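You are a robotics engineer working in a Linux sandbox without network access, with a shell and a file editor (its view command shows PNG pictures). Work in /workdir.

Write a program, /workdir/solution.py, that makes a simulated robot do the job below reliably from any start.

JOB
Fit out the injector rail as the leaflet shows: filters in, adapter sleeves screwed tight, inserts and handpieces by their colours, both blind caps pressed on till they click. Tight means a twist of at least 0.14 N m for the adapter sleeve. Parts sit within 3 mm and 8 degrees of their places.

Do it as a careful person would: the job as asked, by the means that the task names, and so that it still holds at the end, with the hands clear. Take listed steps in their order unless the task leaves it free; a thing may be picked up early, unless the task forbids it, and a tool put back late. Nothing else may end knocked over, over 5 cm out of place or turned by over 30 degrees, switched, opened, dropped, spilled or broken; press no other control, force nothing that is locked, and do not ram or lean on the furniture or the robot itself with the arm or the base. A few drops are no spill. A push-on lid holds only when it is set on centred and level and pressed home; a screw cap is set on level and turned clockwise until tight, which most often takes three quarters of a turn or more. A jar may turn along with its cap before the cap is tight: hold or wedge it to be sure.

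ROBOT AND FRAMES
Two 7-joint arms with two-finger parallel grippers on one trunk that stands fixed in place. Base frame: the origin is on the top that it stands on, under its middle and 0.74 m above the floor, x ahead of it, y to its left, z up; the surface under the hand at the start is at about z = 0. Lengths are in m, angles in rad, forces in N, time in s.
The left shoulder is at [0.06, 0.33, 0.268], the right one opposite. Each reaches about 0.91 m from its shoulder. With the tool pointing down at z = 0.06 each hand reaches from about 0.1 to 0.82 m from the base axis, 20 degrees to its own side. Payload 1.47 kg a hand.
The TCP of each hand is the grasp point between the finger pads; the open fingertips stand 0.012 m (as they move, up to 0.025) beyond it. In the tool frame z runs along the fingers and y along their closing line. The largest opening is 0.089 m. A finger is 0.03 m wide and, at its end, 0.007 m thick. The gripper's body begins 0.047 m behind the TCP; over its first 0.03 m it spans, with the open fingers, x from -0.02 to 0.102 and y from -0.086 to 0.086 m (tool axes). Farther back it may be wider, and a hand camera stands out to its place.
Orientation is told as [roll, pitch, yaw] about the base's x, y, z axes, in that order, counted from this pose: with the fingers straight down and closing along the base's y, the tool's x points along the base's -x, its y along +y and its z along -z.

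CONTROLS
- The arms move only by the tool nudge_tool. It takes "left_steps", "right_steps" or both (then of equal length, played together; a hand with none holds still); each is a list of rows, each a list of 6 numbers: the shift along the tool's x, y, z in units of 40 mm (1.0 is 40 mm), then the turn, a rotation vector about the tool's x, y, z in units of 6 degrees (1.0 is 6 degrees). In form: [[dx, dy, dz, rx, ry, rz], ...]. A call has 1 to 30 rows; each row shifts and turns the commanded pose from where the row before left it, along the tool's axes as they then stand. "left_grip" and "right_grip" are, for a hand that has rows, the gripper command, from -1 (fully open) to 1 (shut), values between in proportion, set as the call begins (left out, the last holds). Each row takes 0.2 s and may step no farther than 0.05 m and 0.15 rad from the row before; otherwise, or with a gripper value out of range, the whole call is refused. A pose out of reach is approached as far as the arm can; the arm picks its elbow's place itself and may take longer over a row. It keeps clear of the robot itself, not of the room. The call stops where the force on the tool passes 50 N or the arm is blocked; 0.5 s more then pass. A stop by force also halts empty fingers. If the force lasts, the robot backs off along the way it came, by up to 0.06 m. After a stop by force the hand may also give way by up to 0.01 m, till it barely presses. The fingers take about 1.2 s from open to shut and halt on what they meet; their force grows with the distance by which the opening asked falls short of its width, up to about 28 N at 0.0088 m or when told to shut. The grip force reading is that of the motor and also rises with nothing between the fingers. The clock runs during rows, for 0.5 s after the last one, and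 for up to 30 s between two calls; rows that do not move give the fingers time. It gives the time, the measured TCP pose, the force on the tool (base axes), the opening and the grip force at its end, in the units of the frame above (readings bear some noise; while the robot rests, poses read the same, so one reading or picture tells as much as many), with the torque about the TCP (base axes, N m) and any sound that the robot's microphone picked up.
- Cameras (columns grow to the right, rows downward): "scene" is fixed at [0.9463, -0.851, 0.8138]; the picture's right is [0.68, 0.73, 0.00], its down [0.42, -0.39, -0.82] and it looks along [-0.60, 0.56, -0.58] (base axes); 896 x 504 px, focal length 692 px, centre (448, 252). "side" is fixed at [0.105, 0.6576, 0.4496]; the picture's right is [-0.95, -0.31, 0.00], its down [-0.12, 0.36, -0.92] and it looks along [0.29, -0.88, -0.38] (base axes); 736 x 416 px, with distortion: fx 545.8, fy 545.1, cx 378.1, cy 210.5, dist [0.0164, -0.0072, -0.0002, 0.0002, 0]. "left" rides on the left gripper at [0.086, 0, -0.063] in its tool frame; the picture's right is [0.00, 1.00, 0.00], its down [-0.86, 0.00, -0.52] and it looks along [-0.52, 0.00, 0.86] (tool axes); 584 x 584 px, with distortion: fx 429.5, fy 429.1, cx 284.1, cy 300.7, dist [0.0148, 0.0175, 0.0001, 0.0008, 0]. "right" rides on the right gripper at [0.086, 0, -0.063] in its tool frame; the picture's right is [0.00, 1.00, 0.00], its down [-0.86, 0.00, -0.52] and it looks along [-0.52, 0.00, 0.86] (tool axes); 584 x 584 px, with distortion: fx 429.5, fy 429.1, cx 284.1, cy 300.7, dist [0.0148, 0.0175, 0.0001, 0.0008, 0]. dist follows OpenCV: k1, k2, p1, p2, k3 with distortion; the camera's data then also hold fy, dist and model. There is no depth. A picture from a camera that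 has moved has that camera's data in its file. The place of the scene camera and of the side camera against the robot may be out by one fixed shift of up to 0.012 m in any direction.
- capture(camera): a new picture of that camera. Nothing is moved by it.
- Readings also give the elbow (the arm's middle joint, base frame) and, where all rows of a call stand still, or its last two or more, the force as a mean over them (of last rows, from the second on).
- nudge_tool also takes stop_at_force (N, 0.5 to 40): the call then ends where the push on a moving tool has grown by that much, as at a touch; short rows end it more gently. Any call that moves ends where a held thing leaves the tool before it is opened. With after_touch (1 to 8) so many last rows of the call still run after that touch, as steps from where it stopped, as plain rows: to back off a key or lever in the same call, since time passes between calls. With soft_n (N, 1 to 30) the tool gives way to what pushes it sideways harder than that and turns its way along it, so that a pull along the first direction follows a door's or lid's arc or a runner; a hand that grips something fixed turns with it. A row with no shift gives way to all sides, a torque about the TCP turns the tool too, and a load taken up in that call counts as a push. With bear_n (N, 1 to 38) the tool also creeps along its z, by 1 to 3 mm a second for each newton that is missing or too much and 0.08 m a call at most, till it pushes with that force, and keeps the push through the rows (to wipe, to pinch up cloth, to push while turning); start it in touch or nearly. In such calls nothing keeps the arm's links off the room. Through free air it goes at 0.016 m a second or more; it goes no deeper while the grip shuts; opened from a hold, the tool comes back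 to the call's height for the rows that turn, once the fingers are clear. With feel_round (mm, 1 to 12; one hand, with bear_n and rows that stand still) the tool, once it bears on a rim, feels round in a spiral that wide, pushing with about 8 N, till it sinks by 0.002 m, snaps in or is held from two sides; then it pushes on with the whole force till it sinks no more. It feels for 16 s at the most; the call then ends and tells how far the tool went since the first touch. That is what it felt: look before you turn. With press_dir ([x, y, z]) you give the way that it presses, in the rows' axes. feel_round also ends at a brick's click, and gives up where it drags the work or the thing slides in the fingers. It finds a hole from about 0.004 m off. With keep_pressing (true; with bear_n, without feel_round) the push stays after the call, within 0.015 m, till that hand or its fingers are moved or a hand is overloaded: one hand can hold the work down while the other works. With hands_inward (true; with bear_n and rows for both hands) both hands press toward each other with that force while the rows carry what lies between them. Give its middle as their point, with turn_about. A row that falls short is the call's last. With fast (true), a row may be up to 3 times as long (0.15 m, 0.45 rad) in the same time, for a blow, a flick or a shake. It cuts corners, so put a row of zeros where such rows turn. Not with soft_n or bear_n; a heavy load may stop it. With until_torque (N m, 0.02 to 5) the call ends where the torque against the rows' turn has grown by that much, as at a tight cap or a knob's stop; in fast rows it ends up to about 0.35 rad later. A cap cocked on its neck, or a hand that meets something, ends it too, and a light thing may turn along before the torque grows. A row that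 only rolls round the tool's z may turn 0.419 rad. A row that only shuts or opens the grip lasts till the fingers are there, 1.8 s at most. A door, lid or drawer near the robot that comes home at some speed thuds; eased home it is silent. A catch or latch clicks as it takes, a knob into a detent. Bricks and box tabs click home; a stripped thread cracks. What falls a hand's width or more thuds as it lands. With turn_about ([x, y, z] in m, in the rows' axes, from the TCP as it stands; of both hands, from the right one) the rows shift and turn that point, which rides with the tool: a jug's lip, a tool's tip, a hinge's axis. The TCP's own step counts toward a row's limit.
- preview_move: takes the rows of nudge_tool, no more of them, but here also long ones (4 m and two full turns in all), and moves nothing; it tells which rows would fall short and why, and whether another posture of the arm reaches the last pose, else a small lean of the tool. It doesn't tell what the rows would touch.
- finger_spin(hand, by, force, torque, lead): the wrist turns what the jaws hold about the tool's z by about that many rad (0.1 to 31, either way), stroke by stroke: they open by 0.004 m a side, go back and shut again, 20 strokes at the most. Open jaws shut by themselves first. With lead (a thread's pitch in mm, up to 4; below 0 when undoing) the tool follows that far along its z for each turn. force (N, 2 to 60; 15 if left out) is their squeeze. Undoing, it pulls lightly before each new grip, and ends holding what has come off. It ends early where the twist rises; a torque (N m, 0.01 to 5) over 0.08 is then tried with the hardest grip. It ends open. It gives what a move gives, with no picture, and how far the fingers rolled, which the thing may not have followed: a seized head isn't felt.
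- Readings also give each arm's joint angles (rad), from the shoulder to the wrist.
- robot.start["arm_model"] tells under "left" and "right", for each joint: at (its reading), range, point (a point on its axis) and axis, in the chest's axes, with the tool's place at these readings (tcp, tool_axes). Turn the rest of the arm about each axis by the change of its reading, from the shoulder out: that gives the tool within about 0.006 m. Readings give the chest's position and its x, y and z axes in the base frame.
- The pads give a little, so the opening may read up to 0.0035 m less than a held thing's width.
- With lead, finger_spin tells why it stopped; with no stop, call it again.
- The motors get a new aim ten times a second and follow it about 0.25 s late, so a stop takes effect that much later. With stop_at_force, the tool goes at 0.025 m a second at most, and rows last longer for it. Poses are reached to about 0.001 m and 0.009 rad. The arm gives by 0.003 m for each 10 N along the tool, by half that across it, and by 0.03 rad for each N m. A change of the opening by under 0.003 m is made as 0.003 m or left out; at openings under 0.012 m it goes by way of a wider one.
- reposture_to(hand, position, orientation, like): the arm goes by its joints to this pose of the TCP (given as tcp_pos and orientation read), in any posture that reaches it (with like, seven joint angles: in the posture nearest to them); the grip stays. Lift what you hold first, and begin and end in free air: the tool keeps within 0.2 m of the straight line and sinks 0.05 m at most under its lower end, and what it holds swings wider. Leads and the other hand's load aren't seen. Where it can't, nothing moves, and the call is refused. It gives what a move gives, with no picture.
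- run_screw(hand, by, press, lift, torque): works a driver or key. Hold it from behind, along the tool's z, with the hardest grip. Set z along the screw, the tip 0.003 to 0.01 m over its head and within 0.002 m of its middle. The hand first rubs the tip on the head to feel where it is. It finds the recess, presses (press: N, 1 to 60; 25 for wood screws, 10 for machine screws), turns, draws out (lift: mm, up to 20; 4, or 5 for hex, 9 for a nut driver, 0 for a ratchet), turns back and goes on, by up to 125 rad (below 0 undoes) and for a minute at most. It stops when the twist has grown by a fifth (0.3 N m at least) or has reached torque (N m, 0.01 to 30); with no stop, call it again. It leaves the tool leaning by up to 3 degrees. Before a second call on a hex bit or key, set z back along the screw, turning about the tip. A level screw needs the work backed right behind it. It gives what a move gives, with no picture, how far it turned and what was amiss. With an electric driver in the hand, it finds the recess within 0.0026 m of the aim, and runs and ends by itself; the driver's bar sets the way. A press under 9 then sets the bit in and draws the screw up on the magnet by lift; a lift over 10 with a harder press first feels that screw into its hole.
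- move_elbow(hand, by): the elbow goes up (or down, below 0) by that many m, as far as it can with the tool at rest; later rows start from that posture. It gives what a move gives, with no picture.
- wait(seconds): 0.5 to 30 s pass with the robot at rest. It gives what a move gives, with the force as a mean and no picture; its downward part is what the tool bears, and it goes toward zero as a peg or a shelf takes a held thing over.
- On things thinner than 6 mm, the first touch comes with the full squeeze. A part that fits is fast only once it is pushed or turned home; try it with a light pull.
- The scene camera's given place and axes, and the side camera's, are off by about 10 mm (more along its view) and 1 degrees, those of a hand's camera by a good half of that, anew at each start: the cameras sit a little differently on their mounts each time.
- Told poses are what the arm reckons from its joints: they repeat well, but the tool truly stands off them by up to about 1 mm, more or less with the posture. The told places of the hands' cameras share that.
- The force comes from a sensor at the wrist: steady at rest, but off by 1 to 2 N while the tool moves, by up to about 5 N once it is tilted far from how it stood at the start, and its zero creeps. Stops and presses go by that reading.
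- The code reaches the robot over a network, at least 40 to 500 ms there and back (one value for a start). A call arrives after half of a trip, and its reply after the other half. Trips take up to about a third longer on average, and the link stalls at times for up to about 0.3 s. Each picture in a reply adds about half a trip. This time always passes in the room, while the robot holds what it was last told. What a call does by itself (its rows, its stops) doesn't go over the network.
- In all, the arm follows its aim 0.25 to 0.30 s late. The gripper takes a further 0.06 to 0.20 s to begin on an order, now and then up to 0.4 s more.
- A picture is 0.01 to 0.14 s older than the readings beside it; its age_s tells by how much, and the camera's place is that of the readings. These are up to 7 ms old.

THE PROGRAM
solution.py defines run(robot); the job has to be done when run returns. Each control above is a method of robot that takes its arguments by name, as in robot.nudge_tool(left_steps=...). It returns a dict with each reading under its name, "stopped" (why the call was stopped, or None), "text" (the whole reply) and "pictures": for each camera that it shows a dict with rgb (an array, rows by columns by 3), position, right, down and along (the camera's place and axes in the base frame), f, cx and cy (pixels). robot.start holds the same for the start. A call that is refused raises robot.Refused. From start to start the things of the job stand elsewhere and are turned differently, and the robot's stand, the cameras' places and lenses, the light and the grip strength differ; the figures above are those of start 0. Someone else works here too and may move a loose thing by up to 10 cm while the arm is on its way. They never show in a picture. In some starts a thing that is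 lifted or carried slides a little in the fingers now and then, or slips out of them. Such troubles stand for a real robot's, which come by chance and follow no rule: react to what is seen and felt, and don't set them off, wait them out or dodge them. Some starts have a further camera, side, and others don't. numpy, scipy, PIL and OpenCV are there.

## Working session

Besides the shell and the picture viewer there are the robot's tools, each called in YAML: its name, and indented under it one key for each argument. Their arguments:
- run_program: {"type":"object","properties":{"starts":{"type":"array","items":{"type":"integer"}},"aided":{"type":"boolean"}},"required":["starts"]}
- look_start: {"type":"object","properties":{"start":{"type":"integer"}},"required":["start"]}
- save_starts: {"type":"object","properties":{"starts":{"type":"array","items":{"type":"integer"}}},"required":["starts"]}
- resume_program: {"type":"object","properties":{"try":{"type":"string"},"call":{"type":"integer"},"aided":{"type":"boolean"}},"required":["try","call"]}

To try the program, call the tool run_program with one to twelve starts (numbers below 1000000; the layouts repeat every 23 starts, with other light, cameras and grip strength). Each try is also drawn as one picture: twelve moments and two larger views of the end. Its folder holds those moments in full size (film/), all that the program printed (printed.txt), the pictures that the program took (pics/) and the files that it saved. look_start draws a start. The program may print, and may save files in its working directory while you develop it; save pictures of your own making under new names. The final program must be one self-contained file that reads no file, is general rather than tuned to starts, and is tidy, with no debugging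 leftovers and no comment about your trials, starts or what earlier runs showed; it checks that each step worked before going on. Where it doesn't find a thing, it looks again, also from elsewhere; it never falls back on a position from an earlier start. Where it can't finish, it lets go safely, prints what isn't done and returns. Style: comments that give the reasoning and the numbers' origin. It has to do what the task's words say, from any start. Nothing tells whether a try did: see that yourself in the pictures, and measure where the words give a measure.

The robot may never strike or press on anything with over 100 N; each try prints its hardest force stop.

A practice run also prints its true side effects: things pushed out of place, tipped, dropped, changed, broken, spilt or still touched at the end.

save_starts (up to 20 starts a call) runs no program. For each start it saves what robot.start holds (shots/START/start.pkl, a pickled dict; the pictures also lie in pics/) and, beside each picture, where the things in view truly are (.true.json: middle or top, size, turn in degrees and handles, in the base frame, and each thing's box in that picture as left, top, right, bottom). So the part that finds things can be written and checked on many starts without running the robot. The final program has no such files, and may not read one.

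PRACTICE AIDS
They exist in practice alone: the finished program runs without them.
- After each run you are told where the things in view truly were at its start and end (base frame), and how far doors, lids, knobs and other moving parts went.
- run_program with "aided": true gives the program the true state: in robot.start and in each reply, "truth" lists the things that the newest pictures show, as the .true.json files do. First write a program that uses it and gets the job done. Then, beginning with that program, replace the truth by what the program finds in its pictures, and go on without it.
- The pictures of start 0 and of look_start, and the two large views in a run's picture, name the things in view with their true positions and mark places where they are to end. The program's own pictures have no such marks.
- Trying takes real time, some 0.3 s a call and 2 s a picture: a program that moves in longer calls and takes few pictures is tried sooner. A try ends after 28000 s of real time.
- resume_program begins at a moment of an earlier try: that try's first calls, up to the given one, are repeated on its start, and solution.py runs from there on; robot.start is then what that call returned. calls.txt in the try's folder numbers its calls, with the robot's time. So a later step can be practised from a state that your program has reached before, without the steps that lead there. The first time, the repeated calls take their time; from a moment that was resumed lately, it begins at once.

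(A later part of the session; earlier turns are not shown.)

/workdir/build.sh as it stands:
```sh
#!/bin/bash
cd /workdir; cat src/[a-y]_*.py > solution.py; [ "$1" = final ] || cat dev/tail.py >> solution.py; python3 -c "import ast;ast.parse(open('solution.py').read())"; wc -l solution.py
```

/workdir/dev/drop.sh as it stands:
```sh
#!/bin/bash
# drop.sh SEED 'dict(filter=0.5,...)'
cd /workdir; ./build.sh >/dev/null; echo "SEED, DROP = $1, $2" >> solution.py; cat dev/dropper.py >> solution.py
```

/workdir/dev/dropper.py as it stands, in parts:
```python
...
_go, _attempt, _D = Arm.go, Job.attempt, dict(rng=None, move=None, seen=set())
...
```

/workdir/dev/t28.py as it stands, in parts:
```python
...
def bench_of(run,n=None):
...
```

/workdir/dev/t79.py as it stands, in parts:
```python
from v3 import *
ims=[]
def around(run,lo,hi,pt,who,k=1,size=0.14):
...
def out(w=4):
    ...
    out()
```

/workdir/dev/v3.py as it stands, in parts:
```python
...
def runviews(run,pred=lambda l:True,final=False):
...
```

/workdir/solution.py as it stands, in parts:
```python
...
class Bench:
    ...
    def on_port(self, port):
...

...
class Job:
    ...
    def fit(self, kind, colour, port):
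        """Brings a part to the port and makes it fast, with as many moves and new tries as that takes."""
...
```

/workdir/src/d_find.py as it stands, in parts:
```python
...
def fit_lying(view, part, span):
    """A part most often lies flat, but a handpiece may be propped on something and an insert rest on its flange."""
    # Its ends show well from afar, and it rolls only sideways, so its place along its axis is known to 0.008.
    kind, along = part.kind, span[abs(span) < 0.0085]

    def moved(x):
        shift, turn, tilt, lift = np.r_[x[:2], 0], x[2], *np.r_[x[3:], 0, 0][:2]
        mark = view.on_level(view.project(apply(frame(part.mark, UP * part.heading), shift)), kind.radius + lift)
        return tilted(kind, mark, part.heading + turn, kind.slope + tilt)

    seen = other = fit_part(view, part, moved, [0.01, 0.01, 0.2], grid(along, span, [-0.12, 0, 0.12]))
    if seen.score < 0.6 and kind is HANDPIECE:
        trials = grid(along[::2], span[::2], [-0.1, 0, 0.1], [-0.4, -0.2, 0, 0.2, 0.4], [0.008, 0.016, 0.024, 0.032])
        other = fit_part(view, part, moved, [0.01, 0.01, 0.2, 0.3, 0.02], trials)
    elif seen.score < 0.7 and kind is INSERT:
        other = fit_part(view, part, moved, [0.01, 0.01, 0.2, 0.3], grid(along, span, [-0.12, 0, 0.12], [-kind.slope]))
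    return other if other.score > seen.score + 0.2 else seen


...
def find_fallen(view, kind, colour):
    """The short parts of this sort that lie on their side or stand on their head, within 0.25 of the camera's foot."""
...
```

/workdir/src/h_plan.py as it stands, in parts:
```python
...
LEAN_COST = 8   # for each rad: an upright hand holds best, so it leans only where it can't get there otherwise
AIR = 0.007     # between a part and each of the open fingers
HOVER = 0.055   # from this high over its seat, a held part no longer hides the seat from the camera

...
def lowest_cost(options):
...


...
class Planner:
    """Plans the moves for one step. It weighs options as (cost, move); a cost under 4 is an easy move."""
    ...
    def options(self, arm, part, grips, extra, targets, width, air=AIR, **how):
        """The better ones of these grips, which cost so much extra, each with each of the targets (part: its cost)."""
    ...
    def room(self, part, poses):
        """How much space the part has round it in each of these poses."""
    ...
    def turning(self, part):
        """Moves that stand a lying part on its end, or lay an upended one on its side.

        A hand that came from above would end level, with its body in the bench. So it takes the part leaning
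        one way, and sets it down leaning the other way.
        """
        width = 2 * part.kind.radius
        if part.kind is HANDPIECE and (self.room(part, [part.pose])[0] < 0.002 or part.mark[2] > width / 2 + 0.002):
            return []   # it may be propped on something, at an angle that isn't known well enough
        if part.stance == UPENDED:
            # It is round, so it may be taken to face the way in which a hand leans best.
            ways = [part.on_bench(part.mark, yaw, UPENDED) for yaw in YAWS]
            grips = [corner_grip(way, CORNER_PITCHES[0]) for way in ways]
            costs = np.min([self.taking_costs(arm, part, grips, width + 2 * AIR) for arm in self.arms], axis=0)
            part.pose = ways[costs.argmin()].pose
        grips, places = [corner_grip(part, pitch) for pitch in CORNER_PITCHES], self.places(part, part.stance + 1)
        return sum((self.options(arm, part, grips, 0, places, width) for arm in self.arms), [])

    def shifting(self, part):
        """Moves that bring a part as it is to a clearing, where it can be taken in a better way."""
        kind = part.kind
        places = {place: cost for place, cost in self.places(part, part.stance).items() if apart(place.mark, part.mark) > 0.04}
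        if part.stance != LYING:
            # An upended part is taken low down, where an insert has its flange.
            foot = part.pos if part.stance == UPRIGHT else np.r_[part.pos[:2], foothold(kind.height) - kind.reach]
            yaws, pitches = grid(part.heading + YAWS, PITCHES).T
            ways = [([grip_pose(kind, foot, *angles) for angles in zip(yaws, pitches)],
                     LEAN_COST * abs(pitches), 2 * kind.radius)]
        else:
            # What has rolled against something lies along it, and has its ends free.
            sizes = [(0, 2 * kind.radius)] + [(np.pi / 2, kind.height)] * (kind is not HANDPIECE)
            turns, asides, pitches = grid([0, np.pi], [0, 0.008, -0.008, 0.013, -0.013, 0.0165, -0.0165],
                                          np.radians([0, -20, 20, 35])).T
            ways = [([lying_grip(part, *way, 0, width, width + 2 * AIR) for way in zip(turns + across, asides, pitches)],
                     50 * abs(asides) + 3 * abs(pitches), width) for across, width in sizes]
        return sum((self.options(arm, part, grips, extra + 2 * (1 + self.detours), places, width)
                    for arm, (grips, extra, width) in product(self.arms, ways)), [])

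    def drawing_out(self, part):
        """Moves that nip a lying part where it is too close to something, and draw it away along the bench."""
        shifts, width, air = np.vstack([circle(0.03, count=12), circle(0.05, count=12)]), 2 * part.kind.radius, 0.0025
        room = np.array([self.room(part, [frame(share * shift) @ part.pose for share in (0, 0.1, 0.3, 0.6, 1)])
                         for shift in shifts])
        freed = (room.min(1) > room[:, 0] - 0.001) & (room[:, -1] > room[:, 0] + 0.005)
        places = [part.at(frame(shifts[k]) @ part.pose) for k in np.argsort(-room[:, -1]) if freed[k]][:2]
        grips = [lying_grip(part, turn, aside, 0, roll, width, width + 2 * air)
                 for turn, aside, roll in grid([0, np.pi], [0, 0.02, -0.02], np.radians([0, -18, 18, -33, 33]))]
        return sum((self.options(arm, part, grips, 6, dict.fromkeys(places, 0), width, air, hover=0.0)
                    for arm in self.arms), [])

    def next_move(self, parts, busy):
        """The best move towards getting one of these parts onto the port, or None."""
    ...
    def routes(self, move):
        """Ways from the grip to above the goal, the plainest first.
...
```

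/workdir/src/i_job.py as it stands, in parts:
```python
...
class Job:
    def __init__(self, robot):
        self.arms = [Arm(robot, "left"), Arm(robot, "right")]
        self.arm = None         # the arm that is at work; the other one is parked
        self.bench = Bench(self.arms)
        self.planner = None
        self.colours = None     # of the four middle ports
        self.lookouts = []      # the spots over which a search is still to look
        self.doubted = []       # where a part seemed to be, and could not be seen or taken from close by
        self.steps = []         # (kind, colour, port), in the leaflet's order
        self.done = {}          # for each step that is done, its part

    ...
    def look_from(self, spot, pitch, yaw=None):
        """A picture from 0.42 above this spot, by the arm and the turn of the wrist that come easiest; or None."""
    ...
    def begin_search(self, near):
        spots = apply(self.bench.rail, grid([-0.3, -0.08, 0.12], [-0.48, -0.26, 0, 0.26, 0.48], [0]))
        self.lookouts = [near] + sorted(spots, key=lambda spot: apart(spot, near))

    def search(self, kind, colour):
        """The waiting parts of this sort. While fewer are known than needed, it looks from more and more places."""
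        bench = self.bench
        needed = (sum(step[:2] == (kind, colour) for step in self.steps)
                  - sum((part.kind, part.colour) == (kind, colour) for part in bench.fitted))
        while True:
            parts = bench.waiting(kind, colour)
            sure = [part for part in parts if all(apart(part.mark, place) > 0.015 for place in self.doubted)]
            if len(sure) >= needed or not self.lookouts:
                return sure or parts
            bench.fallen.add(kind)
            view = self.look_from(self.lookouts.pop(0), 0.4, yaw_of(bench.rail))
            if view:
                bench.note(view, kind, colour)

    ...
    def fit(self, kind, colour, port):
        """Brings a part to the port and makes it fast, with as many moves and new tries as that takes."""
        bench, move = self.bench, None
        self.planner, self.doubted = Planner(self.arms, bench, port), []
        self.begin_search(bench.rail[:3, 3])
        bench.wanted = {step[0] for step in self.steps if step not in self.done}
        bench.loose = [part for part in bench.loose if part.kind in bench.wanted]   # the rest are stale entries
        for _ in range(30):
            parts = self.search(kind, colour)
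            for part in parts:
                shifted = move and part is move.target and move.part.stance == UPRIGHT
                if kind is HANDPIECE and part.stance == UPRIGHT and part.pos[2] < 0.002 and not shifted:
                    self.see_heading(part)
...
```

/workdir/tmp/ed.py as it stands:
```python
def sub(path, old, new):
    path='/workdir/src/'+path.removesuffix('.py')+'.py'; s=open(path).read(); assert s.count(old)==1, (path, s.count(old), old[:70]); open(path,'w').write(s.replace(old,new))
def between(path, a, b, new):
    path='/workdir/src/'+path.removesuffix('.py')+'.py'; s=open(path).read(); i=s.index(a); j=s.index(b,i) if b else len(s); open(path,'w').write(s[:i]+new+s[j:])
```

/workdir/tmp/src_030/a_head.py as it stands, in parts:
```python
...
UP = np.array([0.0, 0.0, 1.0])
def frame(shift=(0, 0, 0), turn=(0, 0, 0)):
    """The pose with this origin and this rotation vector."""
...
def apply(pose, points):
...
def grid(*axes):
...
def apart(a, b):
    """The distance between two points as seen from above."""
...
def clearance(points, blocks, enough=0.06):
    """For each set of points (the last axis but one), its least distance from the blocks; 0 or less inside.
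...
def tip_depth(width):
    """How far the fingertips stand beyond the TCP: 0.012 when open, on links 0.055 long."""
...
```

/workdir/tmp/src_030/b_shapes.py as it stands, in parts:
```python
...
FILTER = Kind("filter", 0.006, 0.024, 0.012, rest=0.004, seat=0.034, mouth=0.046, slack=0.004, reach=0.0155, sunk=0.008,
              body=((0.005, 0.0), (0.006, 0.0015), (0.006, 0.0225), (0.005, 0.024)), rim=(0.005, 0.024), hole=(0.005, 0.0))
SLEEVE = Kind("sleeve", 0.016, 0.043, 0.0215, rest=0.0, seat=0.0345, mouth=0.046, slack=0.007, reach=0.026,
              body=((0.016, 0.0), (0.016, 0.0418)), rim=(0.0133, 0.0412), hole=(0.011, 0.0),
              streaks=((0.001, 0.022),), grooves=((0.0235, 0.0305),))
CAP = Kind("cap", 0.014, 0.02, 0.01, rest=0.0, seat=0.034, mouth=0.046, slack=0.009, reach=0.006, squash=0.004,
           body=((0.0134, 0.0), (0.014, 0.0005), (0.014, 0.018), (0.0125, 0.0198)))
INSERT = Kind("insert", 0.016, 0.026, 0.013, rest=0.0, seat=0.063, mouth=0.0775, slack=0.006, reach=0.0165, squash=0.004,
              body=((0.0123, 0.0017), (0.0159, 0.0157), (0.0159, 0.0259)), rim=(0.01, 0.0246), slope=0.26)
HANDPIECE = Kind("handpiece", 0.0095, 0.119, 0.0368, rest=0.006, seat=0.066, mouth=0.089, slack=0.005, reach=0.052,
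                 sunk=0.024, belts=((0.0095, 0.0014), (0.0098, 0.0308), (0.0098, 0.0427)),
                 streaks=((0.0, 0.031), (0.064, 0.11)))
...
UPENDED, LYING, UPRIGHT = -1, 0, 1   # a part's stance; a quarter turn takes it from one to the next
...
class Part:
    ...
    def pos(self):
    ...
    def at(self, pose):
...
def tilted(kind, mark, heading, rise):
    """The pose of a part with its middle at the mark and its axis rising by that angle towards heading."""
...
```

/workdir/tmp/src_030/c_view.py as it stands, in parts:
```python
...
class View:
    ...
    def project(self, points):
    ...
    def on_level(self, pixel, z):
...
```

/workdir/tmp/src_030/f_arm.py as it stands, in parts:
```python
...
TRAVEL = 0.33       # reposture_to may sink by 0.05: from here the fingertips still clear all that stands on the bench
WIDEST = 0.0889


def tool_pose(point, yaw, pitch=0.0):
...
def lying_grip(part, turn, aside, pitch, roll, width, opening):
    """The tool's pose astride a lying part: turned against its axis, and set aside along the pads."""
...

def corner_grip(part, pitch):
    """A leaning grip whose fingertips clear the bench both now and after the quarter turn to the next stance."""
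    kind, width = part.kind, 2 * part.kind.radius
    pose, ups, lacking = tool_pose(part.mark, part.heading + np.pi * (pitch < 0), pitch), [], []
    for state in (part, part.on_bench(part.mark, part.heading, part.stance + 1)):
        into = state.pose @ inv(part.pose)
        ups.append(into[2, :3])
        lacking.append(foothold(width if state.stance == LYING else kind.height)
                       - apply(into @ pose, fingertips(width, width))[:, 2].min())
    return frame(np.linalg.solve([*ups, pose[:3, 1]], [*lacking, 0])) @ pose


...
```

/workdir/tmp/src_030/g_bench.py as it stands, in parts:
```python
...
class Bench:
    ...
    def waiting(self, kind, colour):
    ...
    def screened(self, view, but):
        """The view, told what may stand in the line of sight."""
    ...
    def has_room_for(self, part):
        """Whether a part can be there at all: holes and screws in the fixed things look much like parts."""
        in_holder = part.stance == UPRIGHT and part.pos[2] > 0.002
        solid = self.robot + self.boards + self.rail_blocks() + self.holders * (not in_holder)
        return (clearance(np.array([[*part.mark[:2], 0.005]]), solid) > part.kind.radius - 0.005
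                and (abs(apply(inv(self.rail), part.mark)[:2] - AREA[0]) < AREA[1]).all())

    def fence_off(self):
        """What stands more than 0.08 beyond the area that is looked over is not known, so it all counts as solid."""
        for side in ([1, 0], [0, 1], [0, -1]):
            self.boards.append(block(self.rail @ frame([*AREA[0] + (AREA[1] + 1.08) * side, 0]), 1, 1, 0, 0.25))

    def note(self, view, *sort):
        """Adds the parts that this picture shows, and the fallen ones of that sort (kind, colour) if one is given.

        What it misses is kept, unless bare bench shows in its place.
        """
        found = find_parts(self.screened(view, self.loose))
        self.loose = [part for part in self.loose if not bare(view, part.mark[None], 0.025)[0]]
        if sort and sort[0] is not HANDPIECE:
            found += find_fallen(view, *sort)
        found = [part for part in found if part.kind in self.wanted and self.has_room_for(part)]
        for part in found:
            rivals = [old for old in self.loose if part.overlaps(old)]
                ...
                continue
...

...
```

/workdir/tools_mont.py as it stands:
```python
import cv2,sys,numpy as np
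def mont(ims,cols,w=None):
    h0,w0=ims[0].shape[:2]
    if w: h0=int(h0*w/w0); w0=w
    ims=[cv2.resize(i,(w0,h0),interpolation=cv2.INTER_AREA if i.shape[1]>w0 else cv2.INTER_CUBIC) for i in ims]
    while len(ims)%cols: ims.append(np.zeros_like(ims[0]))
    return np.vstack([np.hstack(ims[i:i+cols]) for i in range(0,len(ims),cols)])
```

```bash
cd /workdir/tmp && cp -r ../src src_033 && cat > e1.py <<'EOF'
from ed import *
# 1. lying grips must bite
sub('f_arm','''def corner_grip(part, pitch):''','''def lying_grips(part, by_ends):
    """The grips on a lying part's sides or on its ends, what each costs, and the size between the pads."""
    kind = part.kind
    width = kind.height if by_ends else 2 * kind.radius
    turns, asides, pitches = grid(np.array([0, np.pi]) + by_ends * np.pi / 2,
                                  [0, 0.008, -0.008, 0.013, -0.013, 0.0165, -0.0165], np.radians([0, -20, 20, 35])).T
    grips = [lying_grip(part, *way, 0, width, width + 2 * AIR) for way in zip(turns, asides, pitches)]
    # Points 1 mm apart along the level line where it has that size; an insert's sides have it only on the flange.
    line = (grid([0], np.arange(-0.8 * kind.radius, 0.8 * kind.radius, 0.001), [kind.middle]) if by_ends else
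            grid([0], [0], np.arange(0.016 if kind is INSERT else 0.001, kind.height, 0.001)))
    x, _, z = np.array([apply(inv(grip) @ part.pose, line) for grip in grips]).T
    bites = ((abs(x) < 0.015) & (z < tip_depth(width) - 0.001)).sum(0)
    return grips, np.where(bites > 3, 50 * abs(asides) + 3 * abs(pitches), np.inf), width


def corner_grip(part, pitch):''')
sub('f_arm','''WIDEST = 0.0889
''','''WIDEST = 0.0889
AIR = 0.007         # between a part and each of the open fingers
''')
sub('h_plan','''AIR = 0.007     # between a part and each of the open fingers
''','')
between('h_plan','''            sizes = [(0, 2 * kind.radius)]''','''        return sum((self.options(arm, part, grips, extra + 2''','''            ways = [lying_grips(part, by_ends) for by_ends in (False, True) if not (by_ends and kind is HANDPIECE)]
''')
# 2. rolls
sub('h_plan','''        grips = [lying_grip(part, turn, aside, 0, roll, width, width + 2 * air)
                 for turn, aside, roll in grid([0, np.pi], [0, 0.02, -0.02], np.radians([0, -18, 18, -33, 33]))]
''','''        # Rolled by more than 25 degrees, the pads squeeze out all but rubber.
        rolls = np.radians([0, -18, 18, -33, 33] if part.kind.squash else [0, -14, 14, -24, 24])
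        grips = [lying_grip(part, turn, aside, 0, roll, width, width + 2 * air)
                 for turn, aside, roll in grid([0, np.pi], np.array([0, 1, -1]) * part.kind.height / 6, rolls)]
''')
# 3. filter on its tray
sub('h_plan','''        if part.kind is HANDPIECE and (self.room(part, [part.pose])[0] < 0.002 or part.mark[2] > width / 2 + 0.002):
            return []   # it may be propped on something, at an angle that isn't known well enough
''','''        propped = part.kind is HANDPIECE and self.room(part, [part.pose])[0] < 0.002
        if part.stance == LYING and (propped or part.mark[2] > width / 2 + 0.002):
            return []   # what lies on something is laid on the bench first, where its angle is known well enough
''')
sub('d_find','''    kind, along = part.kind, span[abs(span) < 0.0085]
''','''    kind, along = part.kind, span[abs(span) < 0.0085]
    level = part.mark[2] if kind is FILTER else kind.radius
''')
sub('d_find','''shift)), kind.radius + lift)''','''shift)), level + lift)''')
sub('g_bench','''        in_holder = part.stance == UPRIGHT and part.pos[2] > 0.002
''','''        in_holder = part.pos[2] > 0.002 if part.stance == UPRIGHT else part.kind is FILTER and part.mark[2] > 0.012
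''')
sub('g_bench','''            found += find_fallen(view, *sort)
''','''            found += [self.on_tray(view, part) or part for part in find_fallen(view, *sort)]
''')
sub('g_bench','''    def fence_off(self):''','''    def on_tray(self, view, part):
        """A lying filter that is seen against its tray, lifted onto it; else None.

        It is given no score, so that a filter that stands there is not taken for it.
        """
        mark = view.on_level(view.project(part.mark), 0.012 + FILTER.radius)
        if part.kind is FILTER and clearance(mark[None] - UP * 0.007, self.holders) <= 0:
            return part.at(frame(mark - part.mark) @ part.pose)
        return None

    def fence_off(self):''')
# 4. bounded search
sub('i_job','''        self.doubted = []       # where''','''        self.looks_left = 0     # how many more pictures the searches of this step may take
        self.doubted = []       # where''')
sub('i_job','''        self.lookouts = [near] + sorted(spots, key=lambda spot: apart(spot, near))
''','''        self.lookouts = [near, *sorted(spots, key=lambda spot: apart(spot, near))][:self.looks_left]
''')
sub('i_job','''            bench.fallen.add(kind)
            view = self.look_from(self.lookouts.pop(0)''','''            bench.fallen.add(kind)
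            self.looks_left -= 1
            view = self.look_from(self.lookouts.pop(0)''')
sub('i_job','''        self.planner, self.doubted = Planner(self.arms, bench, port), []
''','''        self.planner, self.doubted, self.looks_left = Planner(self.arms, bench, port), [], 48    # the whole bench thrice
''')
EOF
python3 e1.py && cd .. && ./build.sh && cat dev/v3.py && cat > dev/t80.py <<'EOF'
from t28 import *
import time
J,B=bench_of('033_start122',0)
fmt=lambda p:f'<{p} {np.round(p.mark,4)} {p.score:.2f} {p.stance}>'
print([fmt(p) for p in B.loose if p.kind is FILTER])
V,G=runviews('033_start122',lambda l:60<l['n']<112 and 'look_from' in l['who'])
for v in V:
    t=time.time(); B.screened(v,B.loose)
    F=find_fallen(v,FILTER,'')
    print(v.n,np.round(v.pos,2),[(fmt(p),B.on_tray(v,p) and fmt(B.on_tray(v,p)),B.has_room_for(B.on_tray(v,p) or p)) for p in F],round(time.time()-t,1))
EOF
cd dev && python3 t80.py; grep -n "filter" ../runs/033_start122/printed.txt | head
```

```text
2067 solution.py
import sys,glob,json; sys.path.insert(0,'/workdir')
for f in sorted(glob.glob('/workdir/src/[a-y]_*.py')): exec(compile(open(f).read(),f,'exec'))
import pickle,time
from tools_mont import mont
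np.set_printoptions(precision=4, suppress=True, linewidth=170)
def load(p): return pickle.load(open(p,'rb'))
def show(s,pts=(),scale=1,col=(0,0,255),im=None):
    if im is None: im=cv2.resize(np.clip(s.rgb[...,::-1]*150,0,255).astype(np.uint8),None,fx=scale,fy=scale,interpolation=cv2.INTER_CUBIC)
    for p in pts:
        if np.all(np.abs(p)<2000): cv2.circle(im,(int((p[0]+.5)*scale*16-8),int((p[1]+.5)*scale*16-8)),12,col,-1,cv2.LINE_AA,4)
    return im
def crop(v,part,txt='',n=200):
    p,t=part_outline(part.kind,apply(inv(part.pose),v.pos)); u=v.project(apply(part.pose,p)); sc=n/max(np.ptp(u,axis=0).max()*1.8,40)
    im=cv2.getRectSubPix(show(v,u,sc),(n,n),tuple(map(float,(u.min(0)+u.max(0))/2*sc))); cv2.putText(im,txt,(2,12),0,0.4,(0,255,255),1); return im
def views_of(L,side,names=None,mount=CAMERA):
    L=[l for l in L if l['side']==side]; rot=lambda p:Rotation.from_matrix(np.c_[p['right'],p['down'],p['along']]).as_matrix()@CAMERA[:3,:3].T
    off=np.median([rot(l['pic']).T@(l['pic']['position']-l['p']) for l in L],0); out=[]
    for l in L:
        if names and l['name'] not in names: continue
        h=np.eye(4); h[:3,:3]=rot(l['pic']); h[:3,3]=l['pic']['position']-h[:3,:3]@off
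        v=View(l['pic'],h,l['w'],mount); v.l=l; out.append(v)
    return out
def truth(s):
    T={}
    for f in glob.glob(f'/workdir/shots/{s%23}/pics/*.true.json'):
        d=json.load(open(f)); d=d if isinstance(d,list) else d.get('things',d)
        for t in d: T[t['name'],tuple(t['centre'])]=1
    return list(T)
def picfiles(run): return sorted([f[:-4] for f in glob.glob(f'/workdir/runs/{run}/pics/*.png') if not f.split('/')[-1].startswith('000')],key=lambda f:int(f.split('/')[-1].split('_')[0]))[-len(load(f'/workdir/runs/{run}/log.pkl')['views']):]
def pic(f):
    d=json.load(open(f+'.json')); d['rgb']=cv2.imread(f+'.png')[...,::-1]; return d
def runviews(run,pred=lambda l:True,final=False):
    G=load(f'/workdir/runs/{run}/log.pkl'); out=[]
    for l,f in zip(G['views'],picfiles(run)):
        if pred(l):
            v=View(pic(f),l['hand'],l['w'],G['mounts'][l['side']] if final else l['mount']); v.l=l; v.n=l['n']; out.append(v)
    return out,G
['<filter [0.3959 0.1563 0.016 ] 0.89 1>', '<filter [0.3964 0.1129 0.016 ] 0.89 1>', '<filter [0.3961 0.201  0.016 ] 0.84 1>', '<filter [0.3965 0.0688 0.016 ] 0.86 1>']
77 [0.35 0.06 0.42] [('<filter [0.3909 0.1015 0.006 ] 0.90 0>', '<filter [0.3897 0.1002 0.018 ] 0.00 0>', np.True_), ('<filter [0.3896 0.0683 0.006 ] 0.55 0>', '<filter [0.3884 0.068  0.018 ] 0.00 0>', np.True_), ('<filter [0.39   0.2065 0.006 ] 0.52 0>', '<filter [0.3888 0.2022 0.018 ] 0.00 0>', np.True_)] 1.0
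79 [0.38 0.12 0.42] [('<filter [0.3894 0.0996 0.006 ] 0.87 0>', '<filter [0.3893 0.1002 0.018 ] 0.00 0>', np.True_), ('<filter [0.3882 0.0654 0.006 ] 0.51 0>', '<filter [0.3881 0.067  0.018 ] 0.00 0>', np.True_)] 0.9
82 [0.19 0.12 0.41] [('<filter [0.3975 0.1003 0.006 ] 0.87 0>', '<filter [0.3912 0.101  0.018 ] 0.00 0>', np.True_), ('<filter [0.3982 0.1576 0.006 ] 0.60 0>', '<filter [0.392  0.1566 0.018 ] 0.00 0>', np.True_), ('<filter [0.3984 0.2035 0.006 ] 0.54 0>', '<filter [0.3921 0.2011 0.018 ] 0.00 0>', np.True_)] 0.8
84 [ 0.39 -0.14  0.41] [] 0.7
87 [ 0.18 -0.14  0.42] [] 0.6
89 [0.38 0.34 0.42] [] 0.8
91 [0.19 0.34 0.42] [('<filter [0.3977 0.1978 0.006 ] 0.50 0>', '<filter [0.3915 0.2019 0.018 ] 0.00 0>', np.True_), ('<filter [0.3975 0.1512 0.006 ] 0.54 0>', '<filter [0.3913 0.1567 0.018 ] 0.00 0>', np.True_)] 0.7
94 [-0.03  0.12  0.41] [] 0.6
97 [-0.03 -0.14  0.42] [] 0.5
99 [ 0.39 -0.4   0.42] [('<filter [ 0.3734 -0.4554  0.006 ] 0.49 0>', '<filter [ 0.3738 -0.4537  0.018 ] 0.00 0>', np.True_)] 0.8
101 [ 0.18 -0.4   0.42] [] 0.6
103 [ 0.39 -0.62  0.42] [] 0.5
105 [ 0.19 -0.62  0.42] [] 0.5
107 [-0.03 -0.62  0.42] [] 0.5
1:DROP filter call 63
2:filter: it slipped out of the fingers
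91:Not done: the filter on port 5
```

```bash
cd /workdir/tmp && cat > e2.py <<'EOF'
from ed import *
between('g_bench','''    def on_tray(self''','''    def fence_off''','''    def on_tray(self, view, part):
        """A lying filter that is seen against its tray, lifted onto it; else None.

        One that stands there fits a lying one's outline up to 0.6. The lifted part has no score, so it ousts none.
        """
        mark = view.on_level(view.project(part.mark), 0.012 + FILTER.radius)
        if part.kind is FILTER and part.score > 0.7 and clearance(mark[None] - UP * 0.007, self.holders) <= 0:
            return part.at(frame(mark - part.mark) @ part.pose)
        return None

''')
EOF
python3 e2.py && cd ../dev && cat > t80.py <<'EOF'
from t28 import *
import time
J,B=bench_of('033_start122',0)
fmt=lambda p:f'<{p} {np.round(p.mark,4)} {p.score:.2f} {p.stance}>'
B.loose=[p for p in B.loose if apart(p.mark,np.array([0.3964,0.1129]))>0.005]
V,G=runviews('033_start122',lambda l:l['n'] in (77,79))
for v in V: B.note(v,FILTER,'')
print([fmt(p) for p in B.loose if p.kind is FILTER])
P=Planner(J.arms,B,1)
ly=[p for p in B.waiting(FILTER,'') if p.stance==LYING]
t=time.time(); m=P.next_move(ly,J.arms[0]); print(time.time()-t, m.arm.side, fmt(m.target), m.grip, m.width, lowest_cost(P.shifting(ly[0])))
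print(len(list(islice(P.routes(m),3))))
# bites for every kind
for k in (FILTER,SLEEVE,CAP,INSERT,HANDPIECE):
    p=Part(k,'',tilted(k,[0.3,0,k.radius],0.3,k.slope))
    for e in (False,True):
        g,c,w=lying_grips(p,e); print(k.name,e,''.join('#' if np.isfinite(x) else '.' for x in c))
EOF
python3 t80.py
```

```text
['<filter [0.3959 0.1563 0.016 ] 0.89 1>', '<filter [0.3961 0.201  0.016 ] 0.84 1>', '<filter [0.3965 0.0688 0.016 ] 0.86 1>', '<filter [0.3897 0.1002 0.018 ] 0.00 0>']
1.6834146976470947 left <filter [ 0.3848 -0.0196  0.006 ] 0.00 0> [[-0.0975 -0.9952 -0.      0.3897]
 [-0.9952  0.0975 -0.      0.1002]
 [ 0.      0.     -1.      0.0384]
 [ 0.      0.      0.      1.    ]] 0.012 4.6728080222516075
3
filter False ###.##..#.####..#.####..#.#####.##..#.####..#.####..#.##
filter True #...##..#.#.##..#.##.#..#.###...##..#.#.##..#.####....##
sleeve False ########################################################
sleeve True ###############.#######.###################.#######.####
cap False #######.#######.#######.###########.#######.#######.####
cap True ###############.#######.###################.#######.####
insert False ################...####.....###.###.####....####....####
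insert True ###############.#######.###################.#######.####
handpiece False ########################################################
handpiece True #######.######..#.####..#.#########.######..#.####..#.##
```

```bash
cd /workdir && ls runs/033_start118 | head; cat dev/dropper.py; cat dev/tail.py | head -120; grep -n "DROP" runs/033_start1*/printed.txt | cut -c1-80 | head -50; tail -3 runs/033_start1*/calls.txt | cut -c1-150
```

```text
calls.txt
film
film.png
log.pkl
out.txt
pics
printed.txt
solution.py

# ---- practice only: lets go of parts in mid-carry, to exercise the recovery ----
_go, _attempt, _D = Arm.go, Job.attempt, dict(rng=None, move=None, seen=set())
def _attempt2(self, move):
    if _D['rng'] is None: _D['rng'] = np.random.default_rng([SEED, int(abs(self.arms[0].mount[0, 3]) * 1e7)])
    key = move.part.kind.name, move.port
    _D['move'] = move if move.port is not None and key not in _D['seen'] else None
    return _attempt(self, move)
def _go2(self, *poses, **options):
    move = _D['move']
    if move and len(poses) > 10:
        _D['move'] = None; _D['seen'].add((move.part.kind.name, move.port))
        if _D['rng'].random() < DROP.get(move.part.kind.name, 0):
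            k = int(_D['rng'].integers(1, len(poses) - 3)); _go(self, *poses[:k])
            self.move(*poses[k:k + 3], **{self.side + '_grip': 1 - 2 * (move.width + 0.006) / WIDEST})
            self.nudge([[0.0] * 6] * 3)
            log('DROP', move.part, k, self.pose[:3, 3]); print('DROP', move.part, 'call', self.robot.n)
            raise Setback('dropped')
    _go(self, *poses, **options)
Arm.go, Job.attempt = _go2, _attempt2


# ================= development logging (not part of the final program) =================
import sys as _sys, pickle as _pickle, time as _time, traceback as _tb
np.set_printoptions(precision=4, suppress=True, linewidth=200)
_run, _LOG = run, []
_out = None
def log(*a): print(*a, file=_out, flush=True)
class _Proxy:
    def __init__(s, r): s._r = r; s.n = 0; s.start = r.start; s.Refused = r.Refused; s.clock = 0
    def __getattr__(s, name):
        f = getattr(s._r, name)
        def call(**k):
            s.n += 1
            who = '/'.join(x.name for x in _tb.extract_stack()[-6:-1] if x.name not in ('nudge', 'move', 'wrapped', 'run', '<module>'))
            try: d = f(**k)
            except s.Refused as e:
                log(s.n, name, who, 'REFUSED', e); raise
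            if name == 'capture': s.truth = d.get('truth')
            if name == 'preview_move' and 'fall short' in d['text']: log(s.n, 'preview', d['text'][:400].replace('\n', ' | '))
            if name in ('capture', 'preview_move'): return d
            side = k.get('hand') or ('left' if 'left_steps' in k else 'right')
            opts = {a: (round(b, 2) if isinstance(b, float) else b) for a, b in k.items() if a not in ('hand', 'position', 'orientation', 'like', 'press_dir') and not a.endswith('steps')}
            s.clock = d['clock']
            log(s.n, f"{d['clock']:.0f}s", side[0], who[-40:], opts or '', np.array(d[side + '_tcp_pos']), 'w', d[side + '_width'], d[side + '_grip_force'], 'F', np.array(d[side + '_contact_force']),
                'q7', round(d[side + '_joint angles'][6], 1), (d.get('stopped') or '')[:150], d.get('heard') or '', *[f'{x}={d[x]}' for x in ('fingers rolled', 'strokes') if x in d])
            return d
        return call
_look = Arm.look
def _look2(self):
    v = _look(self); v.n = self.robot.n
    _LOG.append(dict(n=v.n, truth=self.robot.truth, side=self.side, hand=v.hand, w=v.width, mount=self.mount, aim=self.aim, who=[x.name for x in _tb.extract_stack()[-4:-1]]))
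    log(v.n, '  look', self.side[0], 'pose-aim', np.round((self.pose - self.aim)[:3, 3] * 1e3, 1), np.round(turn_between(self.aim, self.pose) * 1e3, 0))
    return v
Arm.look = _look2
def _ypr(p): return f'y{np.degrees(yaw_of(p)):.0f}p{np.degrees(np.arcsin(p[2, 0])):.0f}r{np.degrees(np.arcsin(p[2, 1])):.0f}'
def _fmt(x):
    if isinstance(x, Part): return f'<{x} {x.pos if x.stance == 1 else x.mark} {x.score:.2f}' + (f' {" ~^"[1 - x.stance]}h{np.degrees(x.heading):.0f} t{np.degrees(np.arcsin(np.clip(x.pose[2, 2], -1, 1))):.0f}' if x.kind is HANDPIECE or x.stance != 1 else '') + '>'
    if isinstance(x, Move): return f'Move({x.arm.side} {_fmt(x.part)} {_ypr(x.grip)} -> {_fmt(x.target)} {_ypr(x.goal)} w {x.width:.3f} hover {x.hover:.3f})'
    if isinstance(x, list) and len(x) > 10 and isinstance(x[0], np.ndarray): return f'way(z {x[3][2, 3]:.3f} mid {x[len(x) // 2][:2, 3]})'
    if isinstance(x, np.ndarray) and x.shape == (4, 4): return f'{x[:3, 3]}r{np.round(cv2.Rodrigues(x[:3, :3].copy())[0].ravel(), 3)}'
    if isinstance(x, (list, tuple)): return '(' + ' '.join(map(_fmt, x)) + ')'
    if isinstance(x, View): return 'view'
    if isinstance(x, Kind): return x.name
    if isinstance(x, Arm): return x.side
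    if isinstance(x, float): return f'{x:.4f}'
    return '' if isinstance(x, (Job, Bench, Planner)) else str(x)
def _wrap(owner, name, args=True):
    f = getattr(owner, name, None) if owner else globals().get(name)
    if f is None: return
    def wrapped(*a, **k):
        inner = any(x.name in ('find_parts', 'find_fallen') for x in _tb.extract_stack()[-10:])
        t = _time.process_time()
        try: r = f(*a, **k)
        except Setback as e:
            log('    ', name, 'SETBACK', e); raise
        if not inner: log('    ', name, _fmt(a) if args else '', '->', _fmt(r), f'{_time.process_time() - t:.1f}s')
        return r
    if owner: setattr(owner, name, wrapped)
    else: globals()[name] = wrapped
for _n in ('find_rail', 'mount_and_rail', 'read_labels', 'find_leaflet'): _wrap(None, _n, False)
for _n in ('locate', 'see_held'): _wrap(None, _n)
for _n in ('fit', 'take', 'set_in', 'screw', 'press_on', 'sits', 'put_back', 'transfer', 'see_heading', 'search', 'see_to_port'): _wrap(Job, _n, _n in ('fit', 'sits', 'see_heading'))
_wrap(Planner, 'next_move')
_SNAPS = {}
def _snap(J):
    B = J.bench; P = lambda ps: [(p.kind.name, p.colour, p.pose.copy(), p.score) for p in ps]
    return dict(loose=P(B.loose), fitted=P(B.fitted), holders=B.holders, boards=B.boards, clearings=set(B.clearings), ports={a.side: p.copy() for a, p in B.ports.items()})
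def _restore(J, S):
    B = J.bench; K = {k.name: k for k in (FILTER, SLEEVE, CAP, INSERT, HANDPIECE)}; P = lambda ps: [Part(K[k], c, p, s) for k, c, p, s in ps]
    B.loose, B.fitted, B.holders, B.boards, B.clearings = P(S['loose']), P(S['fitted']), S['holders'], S['boards'], (S['clearings'] if isinstance(S['clearings'],set) else set())
    B.ports = {a: S['ports'][a.side] for a in J.arms}
_fit = Job.fit
def _fit2(self, *a):
    _SNAPS.setdefault(len(self.bench.fitted), dict(_snap(self), call=self.arms[0].robot.n)); _fit(self, *a)
Job.fit = _fit2
_note = Bench.note
def _note2(self, view, *sort):
    old = list(self.loose); t = _time.process_time(); _note(self, view, *sort)
    log('     note +', _fmt([p for p in self.loose if p not in old]), '-', _fmt([p for p in old if p not in self.loose]), f'{_time.process_time() - t:.1f}s')
Bench.note = _note2
_init = Job.__init__
def _init2(self, robot):
    global _job
    _init(self, robot); _job = self
Job.__init__ = _init2
def run(robot):
    global _out
    _out = open('out.txt', 'w')
    try: _run(_Proxy(robot))
    except Exception: log(_tb.format_exc()); print(_tb.format_exc()[-600:])
    log('loose', _fmt(_job.bench.loose))
    _pickle.dump(dict(views=_LOG, snaps=_SNAPS, rail=_job.bench.rail, mounts={a.side: a.mount for a in _job.arms}), open('log.pkl', 'wb'))
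runs/033_start118/printed.txt:1:DROP filter call 101
runs/033_start118/printed.txt:4:DROP sleeve call 213
runs/033_start118/printed.txt:7:DROP cap call 438
runs/033_start118/printed.txt:10:DROP blue insert call 598
runs/033_start118/printed.txt:40:DROP green insert call 1804
runs/033_start118/printed.txt:131:DROP red handpiece call 3948
runs/033_start118/printed.txt:135:DROP yellow handpiece call 4016
runs/033_start122/printed.txt:1:DROP filter call 63
runs/033_start122/printed.txt:3:DROP sleeve call 342
runs/033_start122/printed.txt:5:DROP sleeve call 400
runs/033_start122/printed.txt:8:DROP cap call 483
runs/033_start122/printed.txt:10:DROP cap call 537
runs/033_start122/printed.txt:15:DROP blue insert call 679
runs/033_start122/printed.txt:19:DROP green insert call 802
runs/033_start122/printed.txt:81:DROP blue handpiece call 3335
runs/033_start126/printed.txt:2:DROP cap call 285
runs/033_start126/printed.txt:5:DROP yellow insert call 513
runs/033_start126/printed.txt:10:DROP red handpiece call 646
runs/033_start128/printed.txt:1:DROP filter call 63
runs/033_start128/printed.txt:3:DROP sleeve call 203
runs/033_start128/printed.txt:5:DROP sleeve call 260
runs/033_start128/printed.txt:7:DROP sleeve call 334
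runs/033_start128/printed.txt:9:DROP cap call 457
runs/033_start128/printed.txt:11:DROP yellow insert call 620
runs/033_start128/printed.txt:15:DROP green handpiece call 764tail: option used in invalid context -- 3
```

```bash
cd /workdir && grep -n "^SEED" runs/033_start118/solution.py && cat >> dev/dropper.py <<'EOF'
_fit3 = Job.fit
class _Enough(Exception): pass
def _fit4(self, *a):
    _D['until'] = self.arms[0].robot.n + 330
    try: _fit3(self, *a)
    except _Enough: print('GAVE UP', a[0].name, *a[1:]); self.steps = [s for s in self.steps if s[2] != a[2] or s in self.done]
_search = Job.search
def _search2(self, *a):
    if self.arms[0].robot.n > _D['until']: raise _Enough()
    return _search(self, *a)
def _fit_all(self, kind):
    for step in 2 * [step for step in self.steps if step[0] is kind]:
        if step not in self.steps: continue
        below = [other for other in self.steps[:self.steps.index(step)] if other[2] == step[2]]
        if all(other in self.done for other in below) and len(self.bench.on_port(step[2])) == len(below):
            self.fit(*step)
Job.fit, Job.search, Job.fit_all = _fit4, _search2, _fit_all
EOF
L=$(grep "^SEED" runs/033_start118/solution.py | sed 's/SEED, DROP = //'); dev/drop.sh "${L%%,*}" "${L#*, }"; grep "^SEED" solution.py
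```

```text
2039:SEED, DROP = 11, dict(filter=0.25,sleeve=0.3,cap=0.4,insert=0.25,handpiece=0.25)
SEED, DROP = 11, dict(filter=0.25,sleeve=0.3,cap=0.4,insert=0.25,handpiece=0.25)
```

run_program:
  starts: [118,122]

```text
start 118: the program ran to its end; ended at 2156 s after 812 calls; force stops 0; side effects: none; picture: runs/034_start118/film.png
truly, at the start (base frame, m): ceramic filter middle [0.395, 0.201, 0.016], turned -90.0 degrees; red insert middle [0.299, -0.383, 0.013], turned -89.0 degrees; red-banded handpiece middle [0.382, -0.389, 0.063], turned -180.0 degrees; ceramic filter middle [0.395, 0.157, 0.016], turned -90.0 degrees; blue insert middle [0.233, -0.336, 0.013], turned -114.0 degrees; blue-banded handpiece middle [0.382, -0.493, 0.066], turned -180.0 degrees; ceramic filter middle [0.395, 0.113, 0.016], turned -90.0 degrees; green insert middle [0.2, -0.396, 0.013], turned -80.0 degrees; green-banded handpiece middle [0.385, -0.337, 0.066], turned -180.0 degrees; ceramic filter middle [0.395, 0.069, 0.016], turned -90.0 degrees; yellow insert middle [0.24, -0.485, 0.013], turned -51.0 degrees; yellow-banded handpiece middle [0.382, -0.441, 0.06], turned -180.0 degrees; adapter sleeve middle [0.185, 0.144, 0.022], turned -96.0 degrees; adapter sleeve middle [0.247, 0.107, 0.022], turned -82.0 degrees; adapter sleeve middle [0.355, -0.011, 0.022], turned -78.0 degrees; adapter sleeve middle [0.313, 0.213, 0.022], turned -73.0 degrees
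truly, at the end (base frame, m): ceramic filter middle [0.265, -0.169, 0.046], turned -90.0 degrees; red insert middle [0.265, -0.05, 0.076], turned -129.0 degrees; red-banded handpiece middle [0.261, -0.05, 0.122], turned -180.0 degrees; ceramic filter middle [0.265, -0.049, 0.046], turned -90.0 degrees; blue insert middle [0.263, -0.261, 0.049], turned 172.0 degrees; blue-banded handpiece middle [0.382, -0.493, 0.066], turned -180.0 degrees; ceramic filter middle [0.265, -0.23, 0.046], turned 171.0 degrees; green insert middle [0.265, -0.17, 0.076], turned -57.0 degrees; green-banded handpiece middle [0.264, -0.17, 0.125], turned -180.0 degrees; ceramic filter middle [0.265, -0.11, 0.046], turned -90.0 degrees; yellow insert middle [0.266, -0.23, 0.076], turned -88.0 degrees; yellow-banded handpiece middle [0.263, -0.23, 0.119], turned 179.0 degrees; adapter sleeve middle [0.265, -0.17, 0.056], turned -116.0 degrees; adapter sleeve middle [0.265, -0.23, 0.056], turned 114.0 degrees; adapter sleeve middle [0.265, -0.05, 0.056], turned -76.0 degrees; adapter sleeve middle [0.265, -0.11, 0.056], turned -71.0 degrees
DROP filter call 101
filter: it slipped out of the fingers
filter: the fingers did not close on it
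DROP sleeve call 243
sleeve: it slipped out of the fingers
DROP cap call 384
cap: it slipped out of the fingers
cap: it does not lie as it seemed to from afar
DROP blue insert call 534
blue insert: it slipped out of the fingers
DROP yellow handpiece call 732
yellow handpiece: it slipped out of the fingers
Not done: the blue insert on port 3
Not done: the blue handpiece on port 3

start 122: the program ran to its end; ended at 1397 s after 575 calls; force stops 0; side effects: none; picture: runs/034_start122/film.png
truly, at the start (base frame, m): ceramic filter middle [0.395, 0.201, 0.016], turned -90.0 degrees; red insert middle [0.307, -0.4, 0.013], turned -111.0 degrees; red-banded handpiece middle [0.382, -0.389, 0.063], turned -180.0 degrees; ceramic filter middle [0.395, 0.156, 0.016], turned -79.0 degrees; blue insert middle [0.183, -0.381, 0.013], turned -99.0 degrees; blue-banded handpiece middle [0.382, -0.493, 0.066], turned 180.0 degrees; ceramic filter middle [0.395, 0.113, 0.016], turned -90.0 degrees; green insert middle [0.317, -0.46, 0.013], turned -111.0 degrees; green-banded handpiece middle [0.385, -0.337, 0.066], turned -180.0 degrees; ceramic filter middle [0.395, 0.069, 0.016], turned -90.0 degrees; yellow insert middle [0.16, -0.466, 0.013], turned -109.0 degrees; yellow-banded handpiece middle [0.382, -0.441, 0.06], turned -180.0 degrees; adapter sleeve middle [0.153, 0.021, 0.022], turned -85.0 degrees; adapter sleeve middle [0.207, 0.143, 0.022], turned -116.0 degrees; adapter sleeve middle [0.251, 0.058, 0.022], turned -71.0 degrees; adapter sleeve middle [0.326, 0.075, 0.022], turned -82.0 degrees
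truly, at the end (base frame, m): ceramic filter middle [0.266, -0.23, 0.046], turned -90.0 degrees; red insert middle [0.265, -0.051, 0.076], turned -151.0 degrees; red-banded handpiece middle [0.262, -0.051, 0.122], turned 180.0 degrees; ceramic filter middle [0.265, -0.17, 0.046], turned -80.0 degrees; blue insert middle [0.265, -0.11, 0.076], turned -123.0 degrees; blue-banded handpiece middle [0.262, -0.111, 0.125], turned 180.0 degrees; ceramic filter middle [0.266, -0.11, 0.046], turned -90.0 degrees; green insert middle [0.265, -0.17, 0.076], turned -175.0 degrees; green-banded handpiece middle [0.265, -0.17, 0.125], turned -172.0 degrees; ceramic filter middle [0.265, -0.05, 0.046], turned -90.0 degrees; yellow insert middle [0.265, -0.23, 0.076], turned -108.0 degrees; yellow-banded handpiece middle [0.261, -0.23, 0.119], turned 180.0 degrees; adapter sleeve middle [0.265, -0.11, 0.056], turned -86.0 degrees; adapter sleeve middle [0.265, -0.17, 0.056], turned -55.0 degrees; adapter sleeve middle [0.265, -0.23, 0.056], turned -71.0 degrees; adapter sleeve middle [0.265, -0.05, 0.056], turned -76.0 degrees
DROP green handpiece call 469
green handpiece: it slipped out of the fingers
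```

```bash
cd /workdir/dev && cat > t81.py <<'EOF'
from t79 import *
around('034_start118',534,640,[0.263,-0.261,0.049],'look_from',8,size=0.12)
out()
EOF
python3 t81.py
```

```text
(no output)
```

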